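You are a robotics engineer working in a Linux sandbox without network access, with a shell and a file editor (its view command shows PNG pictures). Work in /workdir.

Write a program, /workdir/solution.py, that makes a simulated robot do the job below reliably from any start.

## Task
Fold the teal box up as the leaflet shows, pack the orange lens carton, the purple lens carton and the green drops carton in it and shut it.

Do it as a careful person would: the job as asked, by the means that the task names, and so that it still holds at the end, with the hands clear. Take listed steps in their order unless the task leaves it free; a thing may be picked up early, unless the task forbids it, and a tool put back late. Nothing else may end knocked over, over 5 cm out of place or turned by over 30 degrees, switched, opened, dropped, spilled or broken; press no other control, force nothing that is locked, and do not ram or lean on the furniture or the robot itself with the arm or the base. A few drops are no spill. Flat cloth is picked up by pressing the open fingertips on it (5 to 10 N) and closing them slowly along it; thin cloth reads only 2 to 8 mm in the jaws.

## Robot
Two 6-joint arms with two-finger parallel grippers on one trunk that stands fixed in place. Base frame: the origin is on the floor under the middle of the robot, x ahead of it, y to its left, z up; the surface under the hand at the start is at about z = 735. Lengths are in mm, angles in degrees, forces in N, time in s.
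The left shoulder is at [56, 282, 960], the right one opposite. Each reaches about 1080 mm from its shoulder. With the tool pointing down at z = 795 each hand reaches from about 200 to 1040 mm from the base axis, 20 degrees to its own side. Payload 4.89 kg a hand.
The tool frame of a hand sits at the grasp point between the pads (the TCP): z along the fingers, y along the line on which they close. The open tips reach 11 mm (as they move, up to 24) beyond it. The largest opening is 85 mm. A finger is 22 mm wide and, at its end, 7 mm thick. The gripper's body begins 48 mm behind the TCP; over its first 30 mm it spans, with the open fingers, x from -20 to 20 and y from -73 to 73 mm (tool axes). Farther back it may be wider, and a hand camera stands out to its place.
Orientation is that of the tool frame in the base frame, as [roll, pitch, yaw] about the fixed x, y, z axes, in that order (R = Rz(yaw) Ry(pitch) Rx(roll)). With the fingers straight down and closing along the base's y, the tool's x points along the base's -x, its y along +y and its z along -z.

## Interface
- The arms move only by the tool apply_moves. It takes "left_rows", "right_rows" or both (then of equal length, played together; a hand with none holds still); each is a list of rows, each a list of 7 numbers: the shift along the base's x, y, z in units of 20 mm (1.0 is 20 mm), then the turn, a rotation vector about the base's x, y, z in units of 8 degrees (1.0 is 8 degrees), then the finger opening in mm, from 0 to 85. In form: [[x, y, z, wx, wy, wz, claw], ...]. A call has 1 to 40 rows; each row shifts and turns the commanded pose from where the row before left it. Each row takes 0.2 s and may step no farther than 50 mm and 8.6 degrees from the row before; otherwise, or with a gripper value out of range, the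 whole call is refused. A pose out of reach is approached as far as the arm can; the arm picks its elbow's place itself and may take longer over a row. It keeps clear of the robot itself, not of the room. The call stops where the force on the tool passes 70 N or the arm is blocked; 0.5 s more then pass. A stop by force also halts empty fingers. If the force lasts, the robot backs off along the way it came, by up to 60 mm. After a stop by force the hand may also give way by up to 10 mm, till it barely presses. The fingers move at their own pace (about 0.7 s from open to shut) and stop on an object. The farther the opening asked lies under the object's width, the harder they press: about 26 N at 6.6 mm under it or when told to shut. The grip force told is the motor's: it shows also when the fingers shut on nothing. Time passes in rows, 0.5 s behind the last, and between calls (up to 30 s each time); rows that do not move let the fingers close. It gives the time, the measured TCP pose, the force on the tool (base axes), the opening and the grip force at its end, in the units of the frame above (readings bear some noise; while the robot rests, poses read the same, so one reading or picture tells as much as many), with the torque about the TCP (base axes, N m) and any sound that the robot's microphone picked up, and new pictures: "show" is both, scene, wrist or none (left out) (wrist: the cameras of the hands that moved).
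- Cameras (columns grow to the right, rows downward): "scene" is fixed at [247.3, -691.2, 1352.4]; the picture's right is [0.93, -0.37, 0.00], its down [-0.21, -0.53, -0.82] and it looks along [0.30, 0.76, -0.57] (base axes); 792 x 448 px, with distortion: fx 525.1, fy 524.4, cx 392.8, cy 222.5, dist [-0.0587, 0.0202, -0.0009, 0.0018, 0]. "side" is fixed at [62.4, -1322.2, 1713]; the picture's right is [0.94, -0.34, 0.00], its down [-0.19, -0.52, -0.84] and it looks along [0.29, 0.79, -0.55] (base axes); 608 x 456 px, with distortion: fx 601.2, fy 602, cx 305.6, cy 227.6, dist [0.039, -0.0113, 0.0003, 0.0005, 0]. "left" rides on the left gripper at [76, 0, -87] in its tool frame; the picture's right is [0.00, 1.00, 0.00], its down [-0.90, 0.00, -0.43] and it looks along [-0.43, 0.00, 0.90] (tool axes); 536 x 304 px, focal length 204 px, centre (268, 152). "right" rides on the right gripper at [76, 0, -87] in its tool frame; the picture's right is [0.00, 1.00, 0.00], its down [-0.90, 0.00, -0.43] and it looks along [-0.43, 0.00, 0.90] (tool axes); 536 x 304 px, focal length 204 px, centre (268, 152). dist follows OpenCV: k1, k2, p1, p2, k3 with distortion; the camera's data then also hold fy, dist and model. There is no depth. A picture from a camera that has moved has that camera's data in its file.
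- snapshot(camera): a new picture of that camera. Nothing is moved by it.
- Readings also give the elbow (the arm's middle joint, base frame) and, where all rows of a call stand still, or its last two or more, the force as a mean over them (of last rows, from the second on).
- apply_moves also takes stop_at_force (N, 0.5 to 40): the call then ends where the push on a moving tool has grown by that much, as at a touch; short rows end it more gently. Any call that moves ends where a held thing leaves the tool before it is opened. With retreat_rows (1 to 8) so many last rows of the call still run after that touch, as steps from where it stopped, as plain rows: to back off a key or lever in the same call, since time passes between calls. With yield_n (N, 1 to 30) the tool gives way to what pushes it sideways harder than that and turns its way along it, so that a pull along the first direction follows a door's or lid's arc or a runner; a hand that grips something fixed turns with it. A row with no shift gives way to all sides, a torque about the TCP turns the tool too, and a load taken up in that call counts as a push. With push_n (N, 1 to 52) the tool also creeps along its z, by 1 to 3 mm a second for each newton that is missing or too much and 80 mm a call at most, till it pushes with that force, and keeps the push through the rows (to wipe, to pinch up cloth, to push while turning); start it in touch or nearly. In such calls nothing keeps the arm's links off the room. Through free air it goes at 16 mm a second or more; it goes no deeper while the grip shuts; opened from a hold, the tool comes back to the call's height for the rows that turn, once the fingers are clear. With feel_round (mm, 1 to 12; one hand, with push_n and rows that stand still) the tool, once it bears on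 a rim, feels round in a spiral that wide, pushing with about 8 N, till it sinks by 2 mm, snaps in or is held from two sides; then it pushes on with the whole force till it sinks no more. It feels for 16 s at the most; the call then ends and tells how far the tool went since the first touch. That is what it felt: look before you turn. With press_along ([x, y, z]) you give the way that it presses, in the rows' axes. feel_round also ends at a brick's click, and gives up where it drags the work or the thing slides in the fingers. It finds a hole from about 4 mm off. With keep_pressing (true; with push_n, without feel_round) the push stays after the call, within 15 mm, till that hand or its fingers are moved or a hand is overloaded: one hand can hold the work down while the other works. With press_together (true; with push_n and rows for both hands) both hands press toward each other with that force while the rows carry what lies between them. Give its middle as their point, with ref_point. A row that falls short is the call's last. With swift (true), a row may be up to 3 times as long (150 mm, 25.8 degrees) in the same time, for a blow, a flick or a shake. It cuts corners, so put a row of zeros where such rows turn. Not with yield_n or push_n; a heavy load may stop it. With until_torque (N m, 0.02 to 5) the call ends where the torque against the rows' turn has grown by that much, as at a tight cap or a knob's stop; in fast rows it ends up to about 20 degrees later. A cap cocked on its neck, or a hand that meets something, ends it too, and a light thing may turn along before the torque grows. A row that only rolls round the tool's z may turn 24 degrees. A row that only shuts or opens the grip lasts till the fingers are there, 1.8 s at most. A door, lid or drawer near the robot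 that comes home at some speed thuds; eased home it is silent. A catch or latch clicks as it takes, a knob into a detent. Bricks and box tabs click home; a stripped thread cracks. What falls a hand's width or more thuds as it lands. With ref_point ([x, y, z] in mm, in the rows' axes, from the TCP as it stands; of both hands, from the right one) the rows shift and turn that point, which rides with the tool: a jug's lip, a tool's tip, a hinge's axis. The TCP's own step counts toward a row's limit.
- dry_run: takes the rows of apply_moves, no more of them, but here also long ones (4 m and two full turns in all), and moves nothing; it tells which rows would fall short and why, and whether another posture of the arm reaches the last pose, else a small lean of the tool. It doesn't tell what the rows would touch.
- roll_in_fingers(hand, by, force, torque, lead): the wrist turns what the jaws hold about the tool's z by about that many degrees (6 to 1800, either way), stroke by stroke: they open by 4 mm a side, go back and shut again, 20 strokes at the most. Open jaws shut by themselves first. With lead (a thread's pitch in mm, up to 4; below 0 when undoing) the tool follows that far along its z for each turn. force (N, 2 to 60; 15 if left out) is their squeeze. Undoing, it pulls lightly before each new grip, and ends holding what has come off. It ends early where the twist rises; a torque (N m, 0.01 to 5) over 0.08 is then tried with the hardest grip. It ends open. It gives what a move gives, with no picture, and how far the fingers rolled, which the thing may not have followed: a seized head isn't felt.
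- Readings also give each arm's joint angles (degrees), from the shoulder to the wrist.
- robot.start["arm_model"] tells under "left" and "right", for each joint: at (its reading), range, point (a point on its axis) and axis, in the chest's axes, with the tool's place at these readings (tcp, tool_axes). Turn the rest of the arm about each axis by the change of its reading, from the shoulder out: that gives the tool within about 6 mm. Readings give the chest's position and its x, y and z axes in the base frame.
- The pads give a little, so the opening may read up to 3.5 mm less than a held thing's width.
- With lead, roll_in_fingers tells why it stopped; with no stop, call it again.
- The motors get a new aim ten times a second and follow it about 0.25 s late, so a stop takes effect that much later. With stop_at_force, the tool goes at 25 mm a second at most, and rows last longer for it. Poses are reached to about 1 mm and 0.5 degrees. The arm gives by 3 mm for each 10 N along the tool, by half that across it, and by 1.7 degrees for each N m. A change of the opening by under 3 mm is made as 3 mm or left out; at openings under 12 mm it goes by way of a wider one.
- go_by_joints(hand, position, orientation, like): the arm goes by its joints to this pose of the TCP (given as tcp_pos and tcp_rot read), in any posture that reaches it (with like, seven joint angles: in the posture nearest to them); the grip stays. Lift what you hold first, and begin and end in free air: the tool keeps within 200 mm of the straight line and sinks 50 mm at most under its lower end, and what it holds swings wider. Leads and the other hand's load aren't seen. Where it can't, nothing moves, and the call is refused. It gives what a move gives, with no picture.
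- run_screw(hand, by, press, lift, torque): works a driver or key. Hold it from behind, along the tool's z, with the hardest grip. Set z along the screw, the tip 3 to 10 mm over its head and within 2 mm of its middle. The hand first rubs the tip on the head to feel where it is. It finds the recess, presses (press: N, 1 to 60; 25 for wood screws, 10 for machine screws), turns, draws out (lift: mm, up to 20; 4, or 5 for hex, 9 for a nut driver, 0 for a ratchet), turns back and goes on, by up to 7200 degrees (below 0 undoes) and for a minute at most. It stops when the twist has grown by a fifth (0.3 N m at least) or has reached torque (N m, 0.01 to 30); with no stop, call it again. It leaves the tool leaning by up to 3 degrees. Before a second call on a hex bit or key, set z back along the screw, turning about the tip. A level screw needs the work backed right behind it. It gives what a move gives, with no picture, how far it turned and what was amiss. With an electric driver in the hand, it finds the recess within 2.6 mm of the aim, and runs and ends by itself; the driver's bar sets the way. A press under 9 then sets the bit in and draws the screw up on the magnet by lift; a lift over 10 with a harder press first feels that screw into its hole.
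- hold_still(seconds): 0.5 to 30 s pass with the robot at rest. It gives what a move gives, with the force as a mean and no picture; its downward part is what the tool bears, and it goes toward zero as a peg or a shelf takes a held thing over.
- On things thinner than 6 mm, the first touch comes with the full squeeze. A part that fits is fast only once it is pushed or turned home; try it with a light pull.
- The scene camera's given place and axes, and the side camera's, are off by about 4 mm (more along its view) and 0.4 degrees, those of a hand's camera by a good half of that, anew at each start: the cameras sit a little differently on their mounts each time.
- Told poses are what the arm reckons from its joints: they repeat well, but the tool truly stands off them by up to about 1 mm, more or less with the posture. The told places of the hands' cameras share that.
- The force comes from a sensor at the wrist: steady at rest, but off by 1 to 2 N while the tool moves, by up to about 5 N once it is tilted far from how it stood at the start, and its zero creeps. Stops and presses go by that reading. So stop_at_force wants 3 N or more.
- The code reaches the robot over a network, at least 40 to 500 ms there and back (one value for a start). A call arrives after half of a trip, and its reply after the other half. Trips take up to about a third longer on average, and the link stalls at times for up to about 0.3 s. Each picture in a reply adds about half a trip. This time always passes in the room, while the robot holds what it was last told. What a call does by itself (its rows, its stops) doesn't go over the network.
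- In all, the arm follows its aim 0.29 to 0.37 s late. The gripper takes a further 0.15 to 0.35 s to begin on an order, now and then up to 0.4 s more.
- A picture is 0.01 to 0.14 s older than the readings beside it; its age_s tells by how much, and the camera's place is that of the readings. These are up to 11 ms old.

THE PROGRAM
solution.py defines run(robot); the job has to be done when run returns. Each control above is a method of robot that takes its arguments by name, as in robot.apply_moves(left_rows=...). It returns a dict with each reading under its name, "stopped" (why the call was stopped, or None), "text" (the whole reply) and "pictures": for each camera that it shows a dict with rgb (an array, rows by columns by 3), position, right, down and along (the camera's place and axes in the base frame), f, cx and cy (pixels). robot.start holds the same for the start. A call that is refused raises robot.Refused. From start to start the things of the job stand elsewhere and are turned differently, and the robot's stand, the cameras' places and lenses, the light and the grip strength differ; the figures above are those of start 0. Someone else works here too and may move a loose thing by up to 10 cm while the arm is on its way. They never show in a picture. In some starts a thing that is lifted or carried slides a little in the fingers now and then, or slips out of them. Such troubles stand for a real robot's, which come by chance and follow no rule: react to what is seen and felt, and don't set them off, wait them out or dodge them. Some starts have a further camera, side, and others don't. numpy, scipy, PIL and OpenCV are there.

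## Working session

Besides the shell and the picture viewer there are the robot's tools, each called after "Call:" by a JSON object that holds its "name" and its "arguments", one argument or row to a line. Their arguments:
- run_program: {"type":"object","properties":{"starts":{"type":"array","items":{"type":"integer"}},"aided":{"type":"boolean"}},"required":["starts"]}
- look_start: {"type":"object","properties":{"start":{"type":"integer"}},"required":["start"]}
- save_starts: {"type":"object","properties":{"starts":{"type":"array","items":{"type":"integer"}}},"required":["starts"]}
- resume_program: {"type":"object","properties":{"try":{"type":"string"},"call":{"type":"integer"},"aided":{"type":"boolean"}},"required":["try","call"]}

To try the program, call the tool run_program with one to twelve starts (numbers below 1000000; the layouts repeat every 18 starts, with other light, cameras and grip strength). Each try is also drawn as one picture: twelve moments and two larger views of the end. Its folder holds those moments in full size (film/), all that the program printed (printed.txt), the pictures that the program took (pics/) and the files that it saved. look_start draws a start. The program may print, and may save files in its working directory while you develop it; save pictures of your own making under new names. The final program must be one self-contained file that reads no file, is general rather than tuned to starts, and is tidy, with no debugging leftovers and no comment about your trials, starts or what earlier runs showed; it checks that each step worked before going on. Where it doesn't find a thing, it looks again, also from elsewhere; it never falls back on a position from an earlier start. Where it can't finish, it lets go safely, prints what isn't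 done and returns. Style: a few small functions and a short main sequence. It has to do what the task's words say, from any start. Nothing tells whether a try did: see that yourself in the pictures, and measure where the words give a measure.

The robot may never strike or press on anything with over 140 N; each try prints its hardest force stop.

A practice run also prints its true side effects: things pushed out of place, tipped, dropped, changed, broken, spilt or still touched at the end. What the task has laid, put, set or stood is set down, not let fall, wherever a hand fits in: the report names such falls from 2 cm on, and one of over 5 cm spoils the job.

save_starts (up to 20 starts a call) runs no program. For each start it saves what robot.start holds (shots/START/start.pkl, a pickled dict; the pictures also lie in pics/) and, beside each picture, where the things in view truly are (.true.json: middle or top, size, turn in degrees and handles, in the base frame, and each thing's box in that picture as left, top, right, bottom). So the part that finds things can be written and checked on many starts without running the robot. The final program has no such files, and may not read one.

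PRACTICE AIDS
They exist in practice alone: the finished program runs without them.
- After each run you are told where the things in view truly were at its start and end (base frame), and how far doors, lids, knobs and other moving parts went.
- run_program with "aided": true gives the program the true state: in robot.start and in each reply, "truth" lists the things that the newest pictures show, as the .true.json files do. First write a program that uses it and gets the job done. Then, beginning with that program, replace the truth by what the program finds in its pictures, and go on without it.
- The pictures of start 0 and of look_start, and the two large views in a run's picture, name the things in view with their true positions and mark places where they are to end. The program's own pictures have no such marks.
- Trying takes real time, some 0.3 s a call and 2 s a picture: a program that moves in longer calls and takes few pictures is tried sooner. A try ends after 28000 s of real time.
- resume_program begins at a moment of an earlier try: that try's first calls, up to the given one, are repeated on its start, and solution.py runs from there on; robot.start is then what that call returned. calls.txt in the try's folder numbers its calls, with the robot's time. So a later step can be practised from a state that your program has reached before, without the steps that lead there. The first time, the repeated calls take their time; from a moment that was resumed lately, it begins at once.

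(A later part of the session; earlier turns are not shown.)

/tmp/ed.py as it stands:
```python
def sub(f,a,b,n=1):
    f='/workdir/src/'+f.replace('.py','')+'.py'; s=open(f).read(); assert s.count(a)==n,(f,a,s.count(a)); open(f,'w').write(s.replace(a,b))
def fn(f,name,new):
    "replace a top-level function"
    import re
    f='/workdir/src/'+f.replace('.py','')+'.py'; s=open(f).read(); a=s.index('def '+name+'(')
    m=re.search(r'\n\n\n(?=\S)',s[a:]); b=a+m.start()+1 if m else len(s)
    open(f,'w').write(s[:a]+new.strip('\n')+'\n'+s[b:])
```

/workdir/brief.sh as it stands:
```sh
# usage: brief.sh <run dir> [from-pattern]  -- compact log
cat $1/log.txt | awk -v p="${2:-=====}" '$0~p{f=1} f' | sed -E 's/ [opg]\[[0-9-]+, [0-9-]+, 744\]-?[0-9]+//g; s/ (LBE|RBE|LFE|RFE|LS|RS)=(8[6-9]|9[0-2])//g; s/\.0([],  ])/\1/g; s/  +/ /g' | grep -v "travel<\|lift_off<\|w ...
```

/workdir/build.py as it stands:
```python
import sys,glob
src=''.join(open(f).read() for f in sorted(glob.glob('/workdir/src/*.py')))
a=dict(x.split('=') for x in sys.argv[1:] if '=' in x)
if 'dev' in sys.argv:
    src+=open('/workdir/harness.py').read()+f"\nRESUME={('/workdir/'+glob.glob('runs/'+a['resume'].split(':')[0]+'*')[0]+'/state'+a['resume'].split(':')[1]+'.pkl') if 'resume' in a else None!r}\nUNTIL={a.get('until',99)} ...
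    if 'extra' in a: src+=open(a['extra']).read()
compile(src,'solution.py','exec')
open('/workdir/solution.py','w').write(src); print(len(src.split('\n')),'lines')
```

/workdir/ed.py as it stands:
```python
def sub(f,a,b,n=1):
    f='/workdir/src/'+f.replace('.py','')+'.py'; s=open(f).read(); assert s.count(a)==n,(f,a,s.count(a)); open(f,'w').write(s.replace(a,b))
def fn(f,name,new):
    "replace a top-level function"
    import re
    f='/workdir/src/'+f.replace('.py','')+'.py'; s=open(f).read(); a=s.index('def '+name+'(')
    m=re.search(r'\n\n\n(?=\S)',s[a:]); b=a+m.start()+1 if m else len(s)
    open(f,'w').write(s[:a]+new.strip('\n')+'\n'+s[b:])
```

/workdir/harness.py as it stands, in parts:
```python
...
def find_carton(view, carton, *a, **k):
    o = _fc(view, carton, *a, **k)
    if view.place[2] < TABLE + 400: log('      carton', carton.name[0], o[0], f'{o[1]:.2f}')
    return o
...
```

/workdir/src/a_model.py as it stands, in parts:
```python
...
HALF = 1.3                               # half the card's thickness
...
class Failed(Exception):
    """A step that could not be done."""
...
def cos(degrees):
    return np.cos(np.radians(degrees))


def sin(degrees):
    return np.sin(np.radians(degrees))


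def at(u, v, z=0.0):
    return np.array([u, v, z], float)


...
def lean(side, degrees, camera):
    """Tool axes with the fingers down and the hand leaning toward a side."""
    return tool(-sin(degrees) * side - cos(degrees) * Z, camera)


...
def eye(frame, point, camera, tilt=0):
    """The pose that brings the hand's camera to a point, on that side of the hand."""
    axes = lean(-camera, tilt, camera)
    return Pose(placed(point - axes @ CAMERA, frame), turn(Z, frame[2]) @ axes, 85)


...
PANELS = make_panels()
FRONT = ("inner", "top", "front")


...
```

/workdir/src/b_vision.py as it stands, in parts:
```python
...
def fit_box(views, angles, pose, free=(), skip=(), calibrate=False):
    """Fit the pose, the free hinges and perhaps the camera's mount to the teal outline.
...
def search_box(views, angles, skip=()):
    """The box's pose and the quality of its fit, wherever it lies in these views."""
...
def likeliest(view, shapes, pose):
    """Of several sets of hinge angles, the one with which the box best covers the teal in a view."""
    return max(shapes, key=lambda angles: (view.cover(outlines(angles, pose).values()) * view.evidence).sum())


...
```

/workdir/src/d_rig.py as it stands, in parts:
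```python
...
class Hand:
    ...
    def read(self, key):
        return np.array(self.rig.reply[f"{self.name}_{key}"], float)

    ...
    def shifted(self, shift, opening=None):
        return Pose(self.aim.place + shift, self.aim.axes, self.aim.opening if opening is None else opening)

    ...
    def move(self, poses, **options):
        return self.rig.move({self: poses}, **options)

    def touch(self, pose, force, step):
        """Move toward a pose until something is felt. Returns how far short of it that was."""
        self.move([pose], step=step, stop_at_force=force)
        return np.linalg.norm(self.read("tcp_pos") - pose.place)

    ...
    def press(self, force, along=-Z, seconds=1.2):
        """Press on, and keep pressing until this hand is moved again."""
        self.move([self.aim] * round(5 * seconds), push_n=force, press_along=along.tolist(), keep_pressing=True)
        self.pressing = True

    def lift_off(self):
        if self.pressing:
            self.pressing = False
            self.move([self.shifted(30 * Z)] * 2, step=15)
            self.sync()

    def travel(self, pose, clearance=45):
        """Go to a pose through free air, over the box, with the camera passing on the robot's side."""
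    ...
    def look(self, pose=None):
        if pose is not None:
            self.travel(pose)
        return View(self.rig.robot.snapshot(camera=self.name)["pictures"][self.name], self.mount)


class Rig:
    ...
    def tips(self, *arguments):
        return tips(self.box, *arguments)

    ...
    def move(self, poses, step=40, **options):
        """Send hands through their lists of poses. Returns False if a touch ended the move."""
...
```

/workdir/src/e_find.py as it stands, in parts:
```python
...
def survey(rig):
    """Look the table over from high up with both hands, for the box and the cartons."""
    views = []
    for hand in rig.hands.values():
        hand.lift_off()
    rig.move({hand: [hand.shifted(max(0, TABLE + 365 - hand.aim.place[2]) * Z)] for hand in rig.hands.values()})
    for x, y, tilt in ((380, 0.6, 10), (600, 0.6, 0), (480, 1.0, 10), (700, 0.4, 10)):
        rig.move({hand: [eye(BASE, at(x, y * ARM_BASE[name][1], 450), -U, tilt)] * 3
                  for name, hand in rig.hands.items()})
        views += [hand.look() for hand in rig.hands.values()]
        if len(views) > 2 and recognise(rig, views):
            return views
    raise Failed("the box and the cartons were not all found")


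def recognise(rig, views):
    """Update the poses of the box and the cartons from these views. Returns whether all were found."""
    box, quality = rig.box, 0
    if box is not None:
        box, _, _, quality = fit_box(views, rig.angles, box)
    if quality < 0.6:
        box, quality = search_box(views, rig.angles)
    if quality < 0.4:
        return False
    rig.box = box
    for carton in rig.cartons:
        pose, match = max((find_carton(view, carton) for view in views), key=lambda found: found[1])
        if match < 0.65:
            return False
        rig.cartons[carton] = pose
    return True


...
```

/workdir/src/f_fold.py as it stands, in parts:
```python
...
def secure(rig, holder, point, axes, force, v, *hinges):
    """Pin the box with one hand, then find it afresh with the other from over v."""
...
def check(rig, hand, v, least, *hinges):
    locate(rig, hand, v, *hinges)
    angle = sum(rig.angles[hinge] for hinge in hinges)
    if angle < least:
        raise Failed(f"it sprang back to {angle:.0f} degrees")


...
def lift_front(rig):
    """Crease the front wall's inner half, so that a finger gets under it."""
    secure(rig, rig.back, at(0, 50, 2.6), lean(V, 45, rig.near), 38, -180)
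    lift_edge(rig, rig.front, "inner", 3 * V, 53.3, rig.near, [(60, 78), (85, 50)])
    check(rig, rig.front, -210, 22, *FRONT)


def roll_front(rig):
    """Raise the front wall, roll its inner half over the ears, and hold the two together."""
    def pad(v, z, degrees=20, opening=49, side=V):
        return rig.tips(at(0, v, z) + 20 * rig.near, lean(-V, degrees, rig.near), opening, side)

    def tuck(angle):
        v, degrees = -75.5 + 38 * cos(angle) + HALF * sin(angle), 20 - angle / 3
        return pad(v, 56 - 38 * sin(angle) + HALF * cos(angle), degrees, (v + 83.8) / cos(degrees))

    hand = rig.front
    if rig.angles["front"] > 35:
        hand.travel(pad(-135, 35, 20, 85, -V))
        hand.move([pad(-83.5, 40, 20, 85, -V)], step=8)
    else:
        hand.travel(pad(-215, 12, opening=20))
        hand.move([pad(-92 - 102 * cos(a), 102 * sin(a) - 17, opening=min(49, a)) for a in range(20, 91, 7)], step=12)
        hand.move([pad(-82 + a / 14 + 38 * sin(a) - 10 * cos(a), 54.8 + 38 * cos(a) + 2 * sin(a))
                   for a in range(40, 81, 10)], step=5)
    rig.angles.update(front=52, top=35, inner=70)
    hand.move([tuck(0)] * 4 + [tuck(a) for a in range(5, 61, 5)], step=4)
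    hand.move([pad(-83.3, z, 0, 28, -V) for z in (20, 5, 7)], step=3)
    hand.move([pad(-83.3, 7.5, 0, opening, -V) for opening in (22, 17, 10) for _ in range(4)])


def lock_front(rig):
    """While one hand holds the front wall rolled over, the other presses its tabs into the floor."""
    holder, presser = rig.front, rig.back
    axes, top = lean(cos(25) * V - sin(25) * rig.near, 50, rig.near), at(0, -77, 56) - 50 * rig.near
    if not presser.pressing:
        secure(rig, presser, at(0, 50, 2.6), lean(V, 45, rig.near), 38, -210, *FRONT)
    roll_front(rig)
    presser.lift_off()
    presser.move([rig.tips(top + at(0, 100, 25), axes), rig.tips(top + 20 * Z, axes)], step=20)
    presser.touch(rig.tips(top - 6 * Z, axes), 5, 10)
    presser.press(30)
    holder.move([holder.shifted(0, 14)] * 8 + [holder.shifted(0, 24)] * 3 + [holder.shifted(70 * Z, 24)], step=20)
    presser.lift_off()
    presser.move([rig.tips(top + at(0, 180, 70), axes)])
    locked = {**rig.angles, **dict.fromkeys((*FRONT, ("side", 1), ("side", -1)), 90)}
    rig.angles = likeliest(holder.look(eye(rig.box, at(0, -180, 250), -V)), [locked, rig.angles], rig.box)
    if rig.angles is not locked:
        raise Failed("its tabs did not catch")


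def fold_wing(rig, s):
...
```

```bash
cd /workdir; python3 - <<'E'
exec(open('/tmp/ed.py').read())
sub('a_model','FRONT = ("inner", "top", "front")\n','SPRUNG = {"front": 52, "top": 35, "inner": 70}    # the front wall, rolled over and let go\nLOCKED = dict.fromkeys([*SPRUNG, ("side", 1), ("side", -1)], 90)\n')
sub('f_fold','check(rig, rig.front, -210, 22, *FRONT)','check(rig, rig.front, -210, 22, "inner", "front")')
fn('f_fold','roll_front','''def roll_front(rig):
    """Raise the front wall, roll its inner half over the ears, and hold the two loosely together."""
    def pad(v, z, degrees=20, opening=49, side=V):
        return rig.tips(at(0, v, z) + 20 * rig.near, lean(-V, degrees, rig.near), opening, side)

    def tuck(angle):
        v, degrees = -75.5 + 38 * cos(angle) + HALF * sin(angle), 20 - angle / 3
        return pad(v, 56 - 38 * sin(angle) + HALF * cos(angle), degrees, (v + 83.8) / cos(degrees))

    def squeeze(*openings):
        hand.move([pad(-83.3, 7.5, 0, opening, -V) if opening else pad(-78.7, 7.5, 0, 0)
                   for opening in openings for _ in range(4)])
        return hand.read("opening")

    hand = rig.front
    if rig.angles["front"] > 35:
        hand.travel(pad(-135, 35, 20, 85, -V))
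        hand.move([pad(-83.5, 40, 20, 85, -V)], step=8)
    else:
        hand.travel(pad(-210, 12, opening=20))
        hand.move([pad(-91 - 85 * cos(a), 85 * sin(a) - 2, opening=np.clip(a, 20, 49)) for a in (10, *range(10, 91, 5))]
                  + [pad(-82 + a / 14 + 38 * sin(a) - 10 * cos(a), 54.8 + 38 * cos(a) + 2 * sin(a))
                     for a in range(40, 81, 10)], step=7)
    hand.move([tuck(0)] * 4 + [tuck(a) for a in range(5, 61, 5)], step=4)
    hand.move([pad(-83.3, z, 0, 28, -V) for z in (20, 5, 7)], step=3)
    caught = 7 < squeeze(22, 17, 13, 0) < 13
    squeeze(14, 10)
    return caught
''')
fn('f_fold','lock_front','''def lock_front(rig):
    """While one hand holds the front wall rolled over, the other presses its tabs into the floor."""
    holder, presser = rig.front, rig.back
    axes, top = lean(cos(25) * V - sin(25) * rig.near, 50, rig.near), at(0, -77, 56) - 50 * rig.near
    if not presser.pressing:
        secure(rig, presser, at(0, 50, 2.6), lean(V, 45, rig.near), 38, -210, "inner", "front")
    try:
        if roll_front(rig):
            presser.lift_off()
            presser.move([rig.tips(top + at(0, 100, 25), axes), rig.tips(top + 20 * Z, axes)], step=20)
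            presser.touch(rig.tips(top - 6 * Z, axes), 5, 10)
            presser.press(30)
    finally:
        holder.move([holder.shifted(0, 14)] * 8 + [holder.shifted(0, 24)] * 3 + [holder.shifted(70 * Z, 24)], step=20)
        presser.travel(rig.tips(at(0, 130, 130), axes))
        view = holder.look(eye(rig.box, at(0, -180, 250), -V))
        rig.angles = likeliest(view, [{**rig.angles, **state} for state in (LOCKED, SPRUNG, {})], rig.box)
    if rig.angles["top"] < 90:
        raise Failed("its tabs did not catch")
''')
fn('e_find','recognise','''def recognise(rig, views):
    """Update the poses of the box and the cartons from these views. Returns whether all were found."""
    box, quality = None, 0
    if rig.box is not None:
        box, _, _, quality = fit_box(views, rig.angles, rig.box)
    if quality < 0.5:
        box, quality = search_box(views, rig.angles)
    if quality < 0.4:
        return False
    rig.box = box
    for carton in rig.cartons:
        pose, match = max((find_carton(view, carton) for view in views), key=lambda found: found[1])
        if match < 0.65:
            return False
        rig.cartons[carton] = pose
    return True
''')
E
cat > /tmp/x1.py <<'E'
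E
python3 build.py dev resume=037_start2:212 until=6 && python3 -c "import solution"; rm -f log.txt
```

```text
1110 lines
```

Call:
{"name": "resume_program", "arguments": {
  "try": "037_start2",
  "call": 212,
  "aided": true
}}

```text
start 2: the program ran to its end; ended at 609 s after 31 calls; force stops 0; side effects: none; picture: runs/043_start2/film.png
truly, at the start (base frame, mm): teal box middle [452.0, 145.0, 736.0], turned 1.0 degrees; orange lens carton middle [559.0, -322.0, 744.0], turned 42.0 degrees; teal box inside top [452.0, 146.0, 738.0], turned 1.0 degrees; purple lens carton middle [389.0, -286.0, 744.0], turned -69.0 degrees; green drops carton middle [567.0, -116.0, 744.0], turned -111.0 degrees; teal box right side middle [556.0, 146.0, 736.0], turned to -0.0 degrees (shut 90.0, open 0.0); teal box right back ear middle [554.0, 253.0, 736.0], turned to 0.0 degrees (shut 90.0, open 0.0); teal box back wall middle [451.0, 253.0, 736.0], turned to -0.0 degrees (shut 90.0, open 0.0); teal box right front ear middle [557.0, 38.0, 736.0], turned to -0.0 degrees (shut 90.0, open 0.0); teal box right lid wing middle [543.0, 360.0, 736.0], turned to 0.0 degrees (shut 90.0, open 0.0); box leaflet middle [813.0, 43.0, 868.0], turned -85.0 degrees; teal box front wall middle [454.0, 36.0, 736.0], turned to -0.0 degrees (shut 90.0, open 0.0); teal box lid middle [450.0, 356.0, 736.0], turned to 0.0 degrees (shut 90.0, open 0.0); teal box wall top middle [454.0, 6.0, 736.0], turned to -0.0 degrees (shut 90.0, open 0.0); teal box left side middle [349.0, 144.0, 736.0], turned to -0.0 degrees (shut 90.0, open 0.0); teal box left back ear middle [348.0, 251.0, 736.0], turned to 0.0 degrees (shut 90.0, open 0.0)
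truly, at the end (base frame, mm): teal box middle [469.0, -19.0, 737.0], turned 0.0 degrees; orange lens carton middle [545.0, -391.0, 744.0], turned 90.0 degrees; teal box inside top [469.0, -17.0, 738.0], turned 0.0 degrees; purple lens carton middle [401.0, -396.0, 744.0], turned 90.0 degrees; green drops carton middle [735.0, -270.0, 744.0], turned -90.0 degrees; teal box wall top middle [469.0, -97.0, 790.0], turned to 81.5 degrees (shut 90.0, open 0.0); teal box front wall middle [469.0, -101.0, 763.0], turned to 89.5 degrees (shut 90.0, open 0.0); teal box inner wall middle [469.0, -93.0, 764.0], turned to 97.6 degrees (shut 90.0, open 0.0); teal box right back ear middle [549.0, 89.0, 763.0], turned to -7.9 degrees (shut 90.0, open 0.0); teal box left front ear middle [421.0, -97.0, 764.0], turned to 89.6 degrees (shut 90.0, open 0.0); teal box right front ear middle [517.0, -97.0, 764.0], turned to 89.6 degrees (shut 90.0, open 0.0); teal box back wall middle [468.0, 90.0, 737.0], turned to -0.0 degrees (shut 90.0, open 0.0); teal box left back ear middle [390.0, 88.0, 763.0], turned to -2.1 degrees (shut 90.0, open 0.0); teal box lid middle [467.0, 193.0, 736.0], turned to 0.0 degrees (shut 90.0, open 0.0); teal box right lid wing middle [560.0, 196.0, 737.0], turned to 0.6 degrees (shut 90.0, open 0.0); teal box left side middle [392.0, -19.0, 763.0], turned to 88.9 degrees (shut 90.0, open 0.0)
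truly, parts that move: teal box right side turns from 90 (shut) to 0 (open) degrees: -0 at the start, -0 to 88.9 on the way, 88.9 at the end; teal box right back ear turns from 90 (shut) to 0 (open) degrees: 0 at the start, -8 to 0 on the way, -7.9 at the end; teal box back wall turns from 90 (shut) to 0 (open) degrees: -0 at the start, -0.4 to 0.6 on the way, -0 at the end; teal box right front ear turns from 90 (shut) to 0 (open) degrees: -0 at the start, -0 to 90.9 on the way, 89.6 at the end; teal box right lid wing turns from 90 (shut) to 0 (open) degrees: 0 at the start, 0 to 0.7 on the way, 0.6 at the end; teal box front wall turns from 90 (shut) to 0 (open) degrees: -0 at the start, -0.1 to 90.6 on the way, 89.5 at the end; teal box lid turns from 90 (shut) to 0 (open) degrees: 0 at the start, -0.7 to 0.2 on the way, 0 at the end; teal box wall top turns from 90 (shut) to 0 (open) degrees: -0 at the start, -0 to 81.6 on the way, 81.5 at the end
```

```bash
cd /workdir; bash brief.sh $(ls -d runs/*/ | tail -1) | head -60
```

```text
===== 4 lift the front wall state 212
219 SNAP right [467, -21, 736] 0 LBE=-2 LS=84 RBE=-8 RS=85
 fit_box [466.4 -20.3 0.1] q0.93 1.3s
221 t544 touch<lift_edge:752 r[ -0.7 -175.2 3.3] F[-0.2 0.7 1.1] g50.3 e6.1 TOUCH
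222 t545 lift_edge:753 r[ 0.6 -166.6 2.7] F[-1.5 -8.6 1.1] g51.7/4 e3.2 
223 t547 lift_edge:755 r[ 0.7 -163.8 18.1] F[-0. -8.6 1.5] g51.7/6 e2.6 
224 t553 lift_edge:757 r[ 0.4 -168.9 68.1] F[-0.2 0.8 0.3] g50.3 e0.6 
226 SNAP right [468, -20, 736] 0 IW=32 LBE=-2 LS=84 RBE=-8 RS=85 WT=2
 fit_box [467.7 -19.5 0.1] q0.97 inner=34.3 front=1 1.9s
===== 5 roll the front wall over and lock it state 226
228 t573 roll_front:849 r[-18.9 -79.1 72.5] F[-1.4 1. 2.8] g48.8 e1.1 
229 t574 roll_front:849 r[-18.9 -64.3 55.6] F[-1.8 0.4 3.6] g49.1 e1.4 
230 t578 roll_front:852 r[-18.5 -67.8 28.4] F[ 0.6 5.1 10.6] g32.0/14 e4.8 
231 t581 roll_front:853 r[-18.6 -69.9 12.4] F[1.2 0.7 1.8] g28.1 e5.6 LEFT
232 t582 roll_front:853 r[-19.3 -69.8 7.4] F[0.9 0.2 3.9] g28.1/3 e0.9 
233 t587 squeeze:839 r[-19.4 -79.3 5.1] F[ 2.4 -0.2 0.9] g9.2/32 e2.3 
234 t589 squeeze:839 r[-19.8 -78. 6.7] F[-1.4 0.3 1.7] g11.6/4 e0.9 
236 t593 lock_front:868 l[ 50.8 -77.2 76.3] F[ 1.6 0.4 -0.6] g0.0/26 e0.9 
237 t594 touch<lock_front:869 l[ 50.6 -77.4 65.2] F[ 3.9 -2.2 0.4] g0.0/26 e15.2 TOUCH
238 t596 press<lock_front:870 l[ 51. -77.5 59.9] F[-2.2 0.4 28.8] g0.0/27 e5.6 heard: click, click
239 t600 lock_front:872 r[-19.3 -78.5 77.2] F[-0.5 0.3 0.2] g24 e1 
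243 SNAP right [469, -19, 737] 0 FW=90 IW=98 LBE=-2 RBE=-8 WT=82
===== end 243
```

```bash
cd /workdir; nproc; python3 build.py dev && python3 -c "import solution"; rm -f log.txt
```

```text
2
1110 lines
```

Call:
{"name": "run_program", "arguments": {
  "starts": [1,7,17,15],
  "aided": true
}}

```text
start 1: the program ran to its end; ended at 1475 s after 491 calls; force stops 1, the hardest at 70 N; side effects: none; picture: runs/044_start1/film.png
truly, at the start (base frame, mm): teal box middle [454.0, 60.0, 736.0], turned 33.0 degrees; orange lens carton middle [705.0, -192.0, 744.0], turned 29.0 degrees; teal box inside top [453.0, 61.0, 738.0], turned 33.0 degrees; purple lens carton middle [427.0, -228.0, 744.0], turned -87.0 degrees; green drops carton middle [545.0, -234.0, 744.0], turned 116.0 degrees; teal box right side middle [541.0, 115.0, 736.0], turned to -0.0 degrees (shut 90.0, open 0.0); teal box right front ear middle [598.0, 25.0, 736.0], turned to -0.0 degrees (shut 90.0, open 0.0); teal box right back ear middle [482.0, 206.0, 736.0], turned to 0.0 degrees (shut 90.0, open 0.0); teal box front wall middle [512.0, -31.0, 736.0], turned to -0.0 degrees (shut 90.0, open 0.0); teal box back wall middle [395.0, 151.0, 736.0], turned to -0.0 degrees (shut 90.0, open 0.0); teal box wall top middle [528.0, -57.0, 736.0], turned to -0.0 degrees (shut 90.0, open 0.0); teal box inner wall middle [544.0, -81.0, 736.0], turned to -0.0 degrees (shut 90.0, open 0.0); teal box left side middle [367.0, 4.0, 736.0], turned to -0.0 degrees (shut 90.0, open 0.0); teal box right lid wing middle [416.0, 290.0, 736.0], turned to 0.0 degrees (shut 90.0, open 0.0); teal box left front ear middle [425.0, -86.0, 736.0], turned to -0.0 degrees (shut 90.0,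 open 0.0); teal box left back ear middle [309.0, 95.0, 736.0], turned to 0.0 degrees (shut 90.0, open 0.0)
truly, at the end (base frame, mm): teal box middle [508.0, -48.0, 736.0], turned 2.0 degrees; orange lens carton middle [552.0, -69.0, 747.0], turned 91.0 degrees; teal box inside top [508.0, -46.0, 738.0], turned 2.0 degrees; purple lens carton middle [492.0, -71.0, 747.0], turned 92.0 degrees; green drops carton middle [505.0, 3.0, 747.0], turned -178.0 degrees
truly, parts that move: teal box right side turns from 90 (shut) to 0 (open) degrees: -0 at the start, -0 to 144.7 on the way, 89.2 at the end; teal box right front ear turns from 90 (shut) to 0 (open) degrees: -0 at the start, -22.9 to 150.7 on the way, 89.6 at the end; teal box right back ear turns from 90 (shut) to 0 (open) degrees: 0 at the start, -22.8 to 150.6 on the way, 89.6 at the end; teal box front wall turns from 90 (shut) to 0 (open) degrees: -0 at the start, -0.1 to 90.5 on the way, 89.5 at the end; teal box back wall turns from 90 (shut) to 0 (open) degrees: -0 at the start, -1.1 to 90.5 on the way, 90 at the end; teal box wall top turns from 90 (shut) to 0 (open) degrees: -0 at the start, -0 to 82.9 on the way, 80.9 at the end; teal box inner wall turns from 90 (shut) to 0 (open) degrees: -0 at the start, -0 to 124.7 on the way, 98.3 at the end; teal box left side turns from 90 (shut) to 0 (open) degrees: -0 at the start, -0 to 144.4 on the way, 89.2 at the end
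Could not make room for the box: stopped in row 17 (left hand): the force on the tool passed its limit at 70 N (the readings are from after the stop); the comma
Could not roll the front wall over and lock it: its tabs did not catch
Could not shut the lid: the lid did not stay shut
Could not shut the lid: the right hand cannot get there
Could not shut the lid: the right hand cannot get there
Could not shut the lid: the right hand cannot get there
Could not shut the lid: the right hand cannot get there
Not done: shut the lid

start 7: the program ran to its end; ended at 686 s after 135 calls; force stops 0; side effects: none; picture: runs/044_start7/film.png
truly, at the start (base frame, mm): teal box middle [463.0, 311.0, 736.0], turned -36.0 degrees; orange lens carton middle [362.0, -137.0, 744.0], turned 171.0 degrees; teal box inside top [464.0, 312.0, 738.0], turned -36.0 degrees; purple lens carton middle [380.0, -44.0, 744.0], turned -19.0 degrees; green drops carton middle [532.0, -165.0, 744.0], turned -131.0 degrees; teal box right back ear middle [609.0, 338.0, 736.0], turned to 0.0 degrees (shut 90.0, open 0.0); teal box back wall middle [526.0, 399.0, 736.0], turned to -0.0 degrees (shut 90.0, open 0.0); teal box right lid wing middle [663.0, 432.0, 736.0], turned to 0.0 degrees (shut 90.0, open 0.0); teal box right side middle [547.0, 251.0, 736.0], turned to -0.0 degrees (shut 90.0, open 0.0); teal box lid middle [586.0, 483.0, 736.0], turned to 0.0 degrees (shut 90.0, open 0.0); teal box left back ear middle [442.0, 458.0, 736.0], turned to 0.0 degrees (shut 90.0, open 0.0); teal box left lid wing middle [513.0, 539.0, 736.0], turned to 0.0 degrees (shut 90.0, open 0.0); teal box left side middle [379.0, 371.0, 736.0], turned to -0.0 degrees (shut 90.0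, open 0.0); teal box right front ear middle [484.0, 164.0, 736.0], turned to -0.0 degrees (shut 90.0, open 0.0); teal box lid flap middle [643.0, 563.0, 736.0], turned to 0.0 degrees (shut 90.0, open 0.0); box leaflet middle [829.0, 178.0, 868.0], turned -78.0 degrees
truly, at the end (base frame, mm): teal box middle [432.0, 48.0, 737.0], turned -17.0 degrees; orange lens carton middle [395.0, -396.0, 744.0], turned -90.0 degrees; teal box inside top [432.0, 50.0, 738.0], turned -17.0 degrees; purple lens carton middle [516.0, -393.0, 744.0], turned 90.0 degrees; green drops carton middle [734.0, -133.0, 744.0], turned -90.0 degrees; teal box lid flap middle [524.0, 343.0, 737.0], turned to 0.5 degrees (shut 90.0, open 0.0); teal box left lid wing middle [408.0, 281.0, 737.0], turned to 0.3 degrees (shut 90.0, open 0.0); teal box lid middle [495.0, 250.0, 736.0], turned to 0.0 degrees (shut 90.0, open 0.0); teal box right lid wing middle [584.0, 225.0, 737.0], turned to 1.1 degrees (shut 90.0, open 0.0); teal box left back ear middle [366.0, 181.0, 737.0], turned to 0.2 degrees (shut 90.0, open 0.0)
truly, parts that move: teal box right back ear turns from 90 (shut) to 0 (open) degrees: 0 at the start, 0 to 0 on the way, 0 at the end; teal box back wall turns from 90 (shut) to 0 (open) degrees: -0 at the start, -0.1 to -0 on the way, -0 at the end; teal box right lid wing turns from 90 (shut) to 0 (open) degrees: 0 at the start, 0 to 1.1 on the way, 1.1 at the end; teal box right side turns from 90 (shut) to 0 (open) degrees: -0 at the start, -0 to 0.2 on the way, 0.2 at the end; teal box lid turns from 90 (shut) to 0 (open) degrees: 0 at the start, 0 to 0.1 on the way, 0 at the end; teal box left back ear turns from 90 (shut) to 0 (open) degrees: 0 at the start, 0 to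 0.2 on the way, 0.2 at the end; teal box left lid wing turns from 90 (shut) to 0 (open) degrees: 0 at the start, 0 to 0.3 on the way, 0.3 at the end; teal box left side turns from 90 (shut) to 0 (open) degrees: -0 at the start, -0 to -0 on the way, 0 at the end
Could not make room for the box: the box and the cartons were not all found
Could not make room for the box: the box and the cartons were not all found
Could not make room for the box: the box and the cartons were not all found
Could not make room for the box: the box and the cartons were not all found
Could not make room for the box: the box and the cartons were not all found
Not done: make room for the box

start 17: the program ran to its end; ended at 1418 s after 499 calls; force stops 0; side effects: none; picture: runs/044_start17/film.png
truly, at the start (base frame, mm): teal box middle [743.0, 220.0, 736.0], turned -174.0 degrees; orange lens carton middle [625.0, -198.0, 744.0], turned 32.0 degrees; teal box inside top [743.0, 218.0, 738.0], turned -174.0 degrees; purple lens carton middle [807.0, -258.0, 744.0], turned -165.0 degrees; green drops carton middle [599.0, -75.0, 744.0], turned -170.0 degrees; teal box right side middle [641.0, 209.0, 736.0], turned to -0.0 degrees (shut 90.0, open 0.0); teal box right back ear middle [652.0, 102.0, 736.0], turned to 0.0 degrees (shut 90.0, open 0.0); teal box right front ear middle [629.0, 316.0, 736.0], turned to -0.0 degrees (shut 90.0, open 0.0); teal box lid flap middle [776.0, -88.0, 736.0], turned to 0.0 degrees (shut 90.0, open 0.0); teal box back wall middle [755.0, 112.0, 736.0], turned to -0.0 degrees (shut 90.0, open 0.0); teal box right lid wing middle [674.0, -3.0, 736.0], turned to 0.0 degrees (shut 90.0, open 0.0); teal box front wall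 middle [732.0, 328.0, 736.0], turned to -0.0 degrees (shut 90.0, open 0.0); teal box wall top middle [729.0, 358.0, 736.0], turned to -0.0 degrees (shut 90.0, open 0.0); teal box inner wall middle [726.0, 387.0, 736.0], turned to -0.0 degrees (shut 90.0, open 0.0); teal box lid middle [765.0, 10.0, 736.0], turned to 0.0 degrees (shut 90.0, open 0.0); teal box left side middle [846.0, 231.0, 736.0], turned to -0.0 degrees (shut 90.0, open 0.0)
truly, at the end (base frame, mm): teal box middle [704.0, 76.0, 736.0], turned -180.0 degrees; orange lens carton middle [658.0, 100.0, 747.0], turned 89.0 degrees; teal box inside top [704.0, 74.0, 738.0], turned -180.0 degrees; purple lens carton middle [720.0, 95.0, 747.0], turned 90.0 degrees; green drops carton middle [703.0, 25.0, 747.0], turned 0.0 degrees
truly, parts that move: teal box right side turns from 90 (shut) to 0 (open) degrees: -0 at the start, -0 to 143.4 on the way, 88.8 at the end; teal box right back ear turns from 90 (shut) to 0 (open) degrees: 0 at the start, -19.4 to 150.8 on the way, 89.4 at the end; teal box right front ear turns from 90 (shut) to 0 (open) degrees: -0 at the start, -19.4 to 150.7 on the way, 89.6 at the end; teal box lid flap turns from 90 (shut) to 0 (open) degrees: 0 at the start, 0 to 108.4 on the way, 90.6 at the end; teal box back wall turns from 90 (shut) to 0 (open) degrees: -0 at the start, -0.9 to 90.5 on the way, 87.3 at the end; teal box right lid wing turns from 90 (shut) to 0 (open) degrees: 0 at the start, 0 to 159.5 on the way, 89.6 at the end; teal box front wall turns from 90 (shut) to 0 (open) degrees: -0 at the start, -0 to 90.5 on the way, 89.6 at the end; teal box wall top turns from 90 (shut) to 0 (open) degrees: -0 at the start, -0 to 79.9 on the way, 78 at the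 end
Could not fold one wing of the lid: the box has moved
Could not shut the lid: the lid did not stay shut
Could not shut the lid: the lid did not stay shut
Could not shut the lid: the lid did not stay shut
Could not shut the lid: the lid did not stay shut
Could not shut the lid: the lid did not stay shut
Not done: shut the lid

start 15: the program ran to its end; ended at 1366 s after 466 calls; force stops 0; side effects: none; picture: runs/044_start15/film.png
truly, at the start (base frame, mm): teal box middle [647.0, 108.0, 736.0], turned -15.0 degrees; orange lens carton middle [370.0, -140.0, 744.0], turned 115.0 degrees; teal box inside top [648.0, 110.0, 738.0], turned -15.0 degrees; purple lens carton middle [593.0, -311.0, 744.0], turned 22.0 degrees; green drops carton middle [484.0, -177.0, 744.0], turned 162.0 degrees; teal box left side middle [548.0, 135.0, 736.0], turned to -0.0 degrees (shut 90.0, open 0.0); teal box left back ear middle [576.0, 239.0, 736.0], turned to 0.0 degrees (shut 90.0, open 0.0); teal box back wall middle [675.0, 213.0, 736.0], turned to -0.0 degrees (shut 90.0, open 0.0); teal box left front ear middle [520.0, 31.0, 736.0], turned to -0.0 degrees (shut 90.0, open 0.0); teal box left lid wing middle [614.0, 340.0, 736.0], turned to 0.0 degrees (shut 90.0, open 0.0); teal box front wall middle [619.0, 4.0, 736.0], turned to -0.0 degrees (shut 90.0, open 0.0); teal box lid middle [702.0, 312.0, 736.0], turned to 0.0 degrees (shut 90.0, open 0.0); teal box wall top middle [611.0, -25.0, 736.0], turned to -0.0 degrees (shut 90.0, open 0.0); teal box right side middle [747.0, 81.0, 736.0], turned to -0.0 degrees (shut 90.0, open 0.0); teal box right back ear middle [775.0, 185.0, 736.0], turned to 0.0 degrees (shut 90.0, open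 0.0); teal box inner wall middle [604.0, -54.0, 736.0], turned to -0.0 degrees (shut 90.0, open 0.0)
truly, at the end (base frame, mm): teal box middle [506.0, -19.0, 736.0], turned -4.0 degrees; teal box inside top [506.0, -17.0, 738.0], turned -4.0 degrees
truly, parts that move: teal box left side turns from 90 (shut) to 0 (open) degrees: -0 at the start, -0 to 144.5 on the way, 89.3 at the end; teal box left back ear turns from 90 (shut) to 0 (open) degrees: 0 at the start, -22.4 to 151.3 on the way, 89.4 at the end; teal box back wall turns from 90 (shut) to 0 (open) degrees: -0 at the start, -0.9 to 90.5 on the way, 87.6 at the end; teal box left front ear turns from 90 (shut) to 0 (open) degrees: -0 at the start, -22.5 to 151.3 on the way, 89.6 at the end; teal box left lid wing turns from 90 (shut) to 0 (open) degrees: 0 at the start, 0 to 160 on the way, 93.4 at the end; teal box front wall turns from 90 (shut) to 0 (open) degrees: -0 at the start, -0 to 90.5 on the way, 89.5 at the end; teal box lid turns from 90 (shut) to 0 (open) degrees: 0 at the start, -1 to 92.6 on the way, 92.5 at the end; teal box wall top turns from 90 (shut) to 0 (open) degrees: -0 at the start, -0 to 81.9 on the way, 81.3 at the end
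Could not shut the lid: the lid did not stay shut
Could not shut the lid: the lid did not stay shut
Could not shut the lid: the lid did not stay shut
Could not shut the lid: the box was not felt where it had been seen
Could not shut the lid: the lid did not stay shut
Not done: shut the lid
```

```bash
cd /workdir; for d in runs/044_*; do echo $d; grep "=====\|###\|choose" $d/log.txt | cut -c1-170 | sed 's/=====//' | tr '\n' ';'; echo; grep SNAP $d/log.txt | tail -2 | cut -c1-250; done
```

```text
runs/044_start1
 0 make room for the box state 0;      choose_workplace [490. -30.   0.] 0.2s;      choose_parking [ 535. -390.   90.] 0.0s;      choose_parking [ 765. -285.   90.] 0.0s;      choose_parking [ 415. -390.   90.] 0.0s;### Could not make room for the box: stopped in row 17 (left hand): the force on the tool passed its limit at 70 N (the readings are from after the stop); the commanded p;      choose_workplace [490. -30.   0.] 0.3s; 1 fold up one side state 141; 2 fold up the other side state 158; 3 fold in the front ears state 176; 4 lift the front wall state 197; 5 roll the front wall over and lock it state 211;### Could not roll the front wall over and lock it: its tabs did not catch; 6 fold in the back ears state 263; 7 fold one wing of the lid state 283; 8 fold the other wing of the lid state 301; 9 fold the lid's flap state 319; 10 raise the back wall state 337; 11 pack the green drops carton state 355; 12 pack the orange lens carton state 373; 13 pack the purple lens carton state 393; 14 shut the lid state 411;### Could not shut the lid: the lid did not stay shut;### Could not shut the lid: the right hand cannot get there;### Could not shut the lid: the right hand cannot get there;### Could not shut the lid: the right hand cannot get there;### Could not shut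 the lid: the right hand cannot get there;### Not done: shut the lid;
484 SNAP right [508.0, -48.0, 736.0] 2.0 BW=90 FW=90 IW=98 LFE=90 LID=90 LF=90 RBE=90 RFE=90 RLW=90 RS=89 WT=81 o[552, -69, 747]91 p[492, -71, 747]92 g[505, 3, 747]-178
486 SNAP right [508.0, -48.0, 736.0] 2.0 BW=90 IW=98 LBE=90 LLW=96 LS=89 LID=90 LF=90 RBE=90 RLW=90 RS=89 WT=81 o[552, -69, 747]91 p[492, -71, 747]92 g[505, 3, 747]-178
runs/044_start15
 0 make room for the box state 0;      choose_workplace [490. -30.   0.] 0.3s;      choose_parking [ 480. -390.   90.] 0.0s;      choose_parking [ 765. -180.   90.] 0.0s;      choose_parking [ 600. -390.   90.] 0.0s; 1 fold up one side state 96; 2 fold up the other side state 113; 3 fold in the front ears state 131; 4 lift the front wall state 152; 5 roll the front wall over and lock it state 166; 6 fold in the back ears state 183; 7 fold one wing of the lid state 203; 8 fold the other wing of the lid state 221; 9 fold the lid's flap state 239; 10 raise the back wall state 257; 11 pack the green drops carton state 275; 12 pack the orange lens carton state 293; 13 pack the purple lens carton state 313; 14 shut the lid state 331;### Could not shut the lid: the lid did not stay shut;### Could not shut the lid: the lid did not stay shut;### Could not shut the lid: the lid did not stay shut;### Could not shut the lid: the box was not felt where it had been seen;### Could not shut the lid: the lid did not stay shut;### Not done: shut the lid;
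444 SNAP right [506.0, -19.0, 736.0] -4.0 FW=90 IW=98 LFE=90 LLW=93 LS=89 LID=92 LF=87 RFE=90 RLW=90 RS=90 WT=81 o[545, -43, 747]-95 p[486, -38, 747]-95 g[509, 32, 747]175
462 SNAP left [506.0, -19.0, 736.0] -4.0 BW=88 IW=98 LBE=89 LLW=93 LS=89 LID=92 LF=87 RBE=90 RLW=90 RS=89 WT=81 o[545, -43, 747]-95 p[486, -38, 747]-95 g[509, 32, 747]175
runs/044_start17
 0 make room for the box state 0;      choose_workplace [690.  70. 180.] 0.4s;      choose_parking [645. 515.  90.] 0.0s;      choose_parking [765. 530.  90.] 0.0s;      choose_parking [ 780. -425.   90.] 0.0s; 1 fold up one side state 96; 2 fold up the other side state 113; 3 fold in the front ears state 131; 4 lift the front wall state 152; 5 roll the front wall over and lock it state 166; 6 fold in the back ears state 183; 7 fold one wing of the lid state 203;### Could not fold one wing of the lid: the box has moved; 8 fold the other wing of the lid state 241; 9 fold the lid's flap state 259; 10 raise the back wall state 277; 11 pack the green drops carton state 295; 12 pack the orange lens carton state 313; 13 pack the purple lens carton state 333; 14 shut the lid state 351;### Could not shut the lid: the lid did not stay shut;### Could not shut the lid: the lid did not stay shut;### Could not shut the lid: the lid did not stay shut;### Could not shut the lid: the lid did not stay shut;### Could not shut the lid: the lid did not stay shut;### Not done: shut the lid;
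477 SNAP left [703.0, 76.0, 736.0] -180.0 FW=90 IW=101 LFE=90 LLW=94 LS=90 LID=88 LF=91 RFE=90 RLW=90 RS=89 WT=78 o[658, 100, 747]89 p[720, 94, 747]90 g[702, 24, 747]0
495 SNAP right [704.0, 76.0, 736.0] -180.0 BW=87 IW=101 LBE=90 LLW=93 LS=90 LID=88 LF=91 RBE=89 RLW=90 RS=89 WT=78 o[658, 100, 747]89 p[720, 95, 747]90 g[703, 25, 747]0
runs/044_start7
 0 make room for the box state 0;      choose_workplace [460. -30.   0.] 0.6s;      choose_parking [ 735. -130.   90.] 0.0s;      choose_parking [ 395. -390.   90.] 0.0s;      choose_parking [ 515. -390.   90.] 0.0s;### Could not make room for the box: the box and the cartons were not all found;### Could not make room for the box: the box and the cartons were not all found;### Could not make room for the box: the box and the cartons were not all found;### Could not make room for the box: the box and the cartons were not all found;### Could not make room for the box: the box and the cartons were not all found;### Not done: make room for the box;
132 SNAP left [432.0, 48.0, 737.0] -17.0  o[395, -396, 744]-90 p[516, -393, 744]90 g[734, -133, 744]-90
133 SNAP right [432.0, 48.0, 737.0] -17.0  o[395, -396, 744]-90 p[516, -393, 744]90 g[734, -133, 744]-90
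```

```bash
cd /workdir; ls; wc -l src/*.py; cat brief.sh; cat build.py
```

```text
__pycache__
brief.sh
build.py
dev.py
dev2.py
dev3.py
ed.py
harness.py
last.sh
mock.py
mont.py
pics
runs
shots
solution.py
src
start0
tl.py
v
  180 src/a_model.py
  169 src/b_vision.py
   72 src/c_place.py
  135 src/d_rig.py
  161 src/e_find.py
  305 src/f_fold.py
 1022 total
# usage: brief.sh <run dir> [from-pattern]  -- compact log
cat $1/log.txt | awk -v p="${2:-=====}" '$0~p{f=1} f' | sed -E 's/ [opg]\[[0-9-]+, [0-9-]+, 744\]-?[0-9]+//g; s/ (LBE|RBE|LFE|RFE|LS|RS)=(8[6-9]|9[0-2])//g; s/\.0([],  ])/\1/g; s/  +/ /g' | grep -v "travel<\|lift_off<\|withdraw\|<pin\|<feel" | cut -c1-${3:-190}
import sys,glob
src=''.join(open(f).read() for f in sorted(glob.glob('/workdir/src/*.py')))
a=dict(x.split('=') for x in sys.argv[1:] if '=' in x)
if 'dev' in sys.argv:
    src+=open('/workdir/harness.py').read()+f"\nRESUME={('/workdir/'+glob.glob('runs/'+a['resume'].split(':')[0]+'*')[0]+'/state'+a['resume'].split(':')[1]+'.pkl') if 'resume' in a else None!r}\nUNTIL={a.get('until',99)}\n"
    if 'extra' in a: src+=open(a['extra']).read()
compile(src,'solution.py','exec')
open('/workdir/solution.py','w').write(src); print(len(src.split('\n')),'lines')
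```

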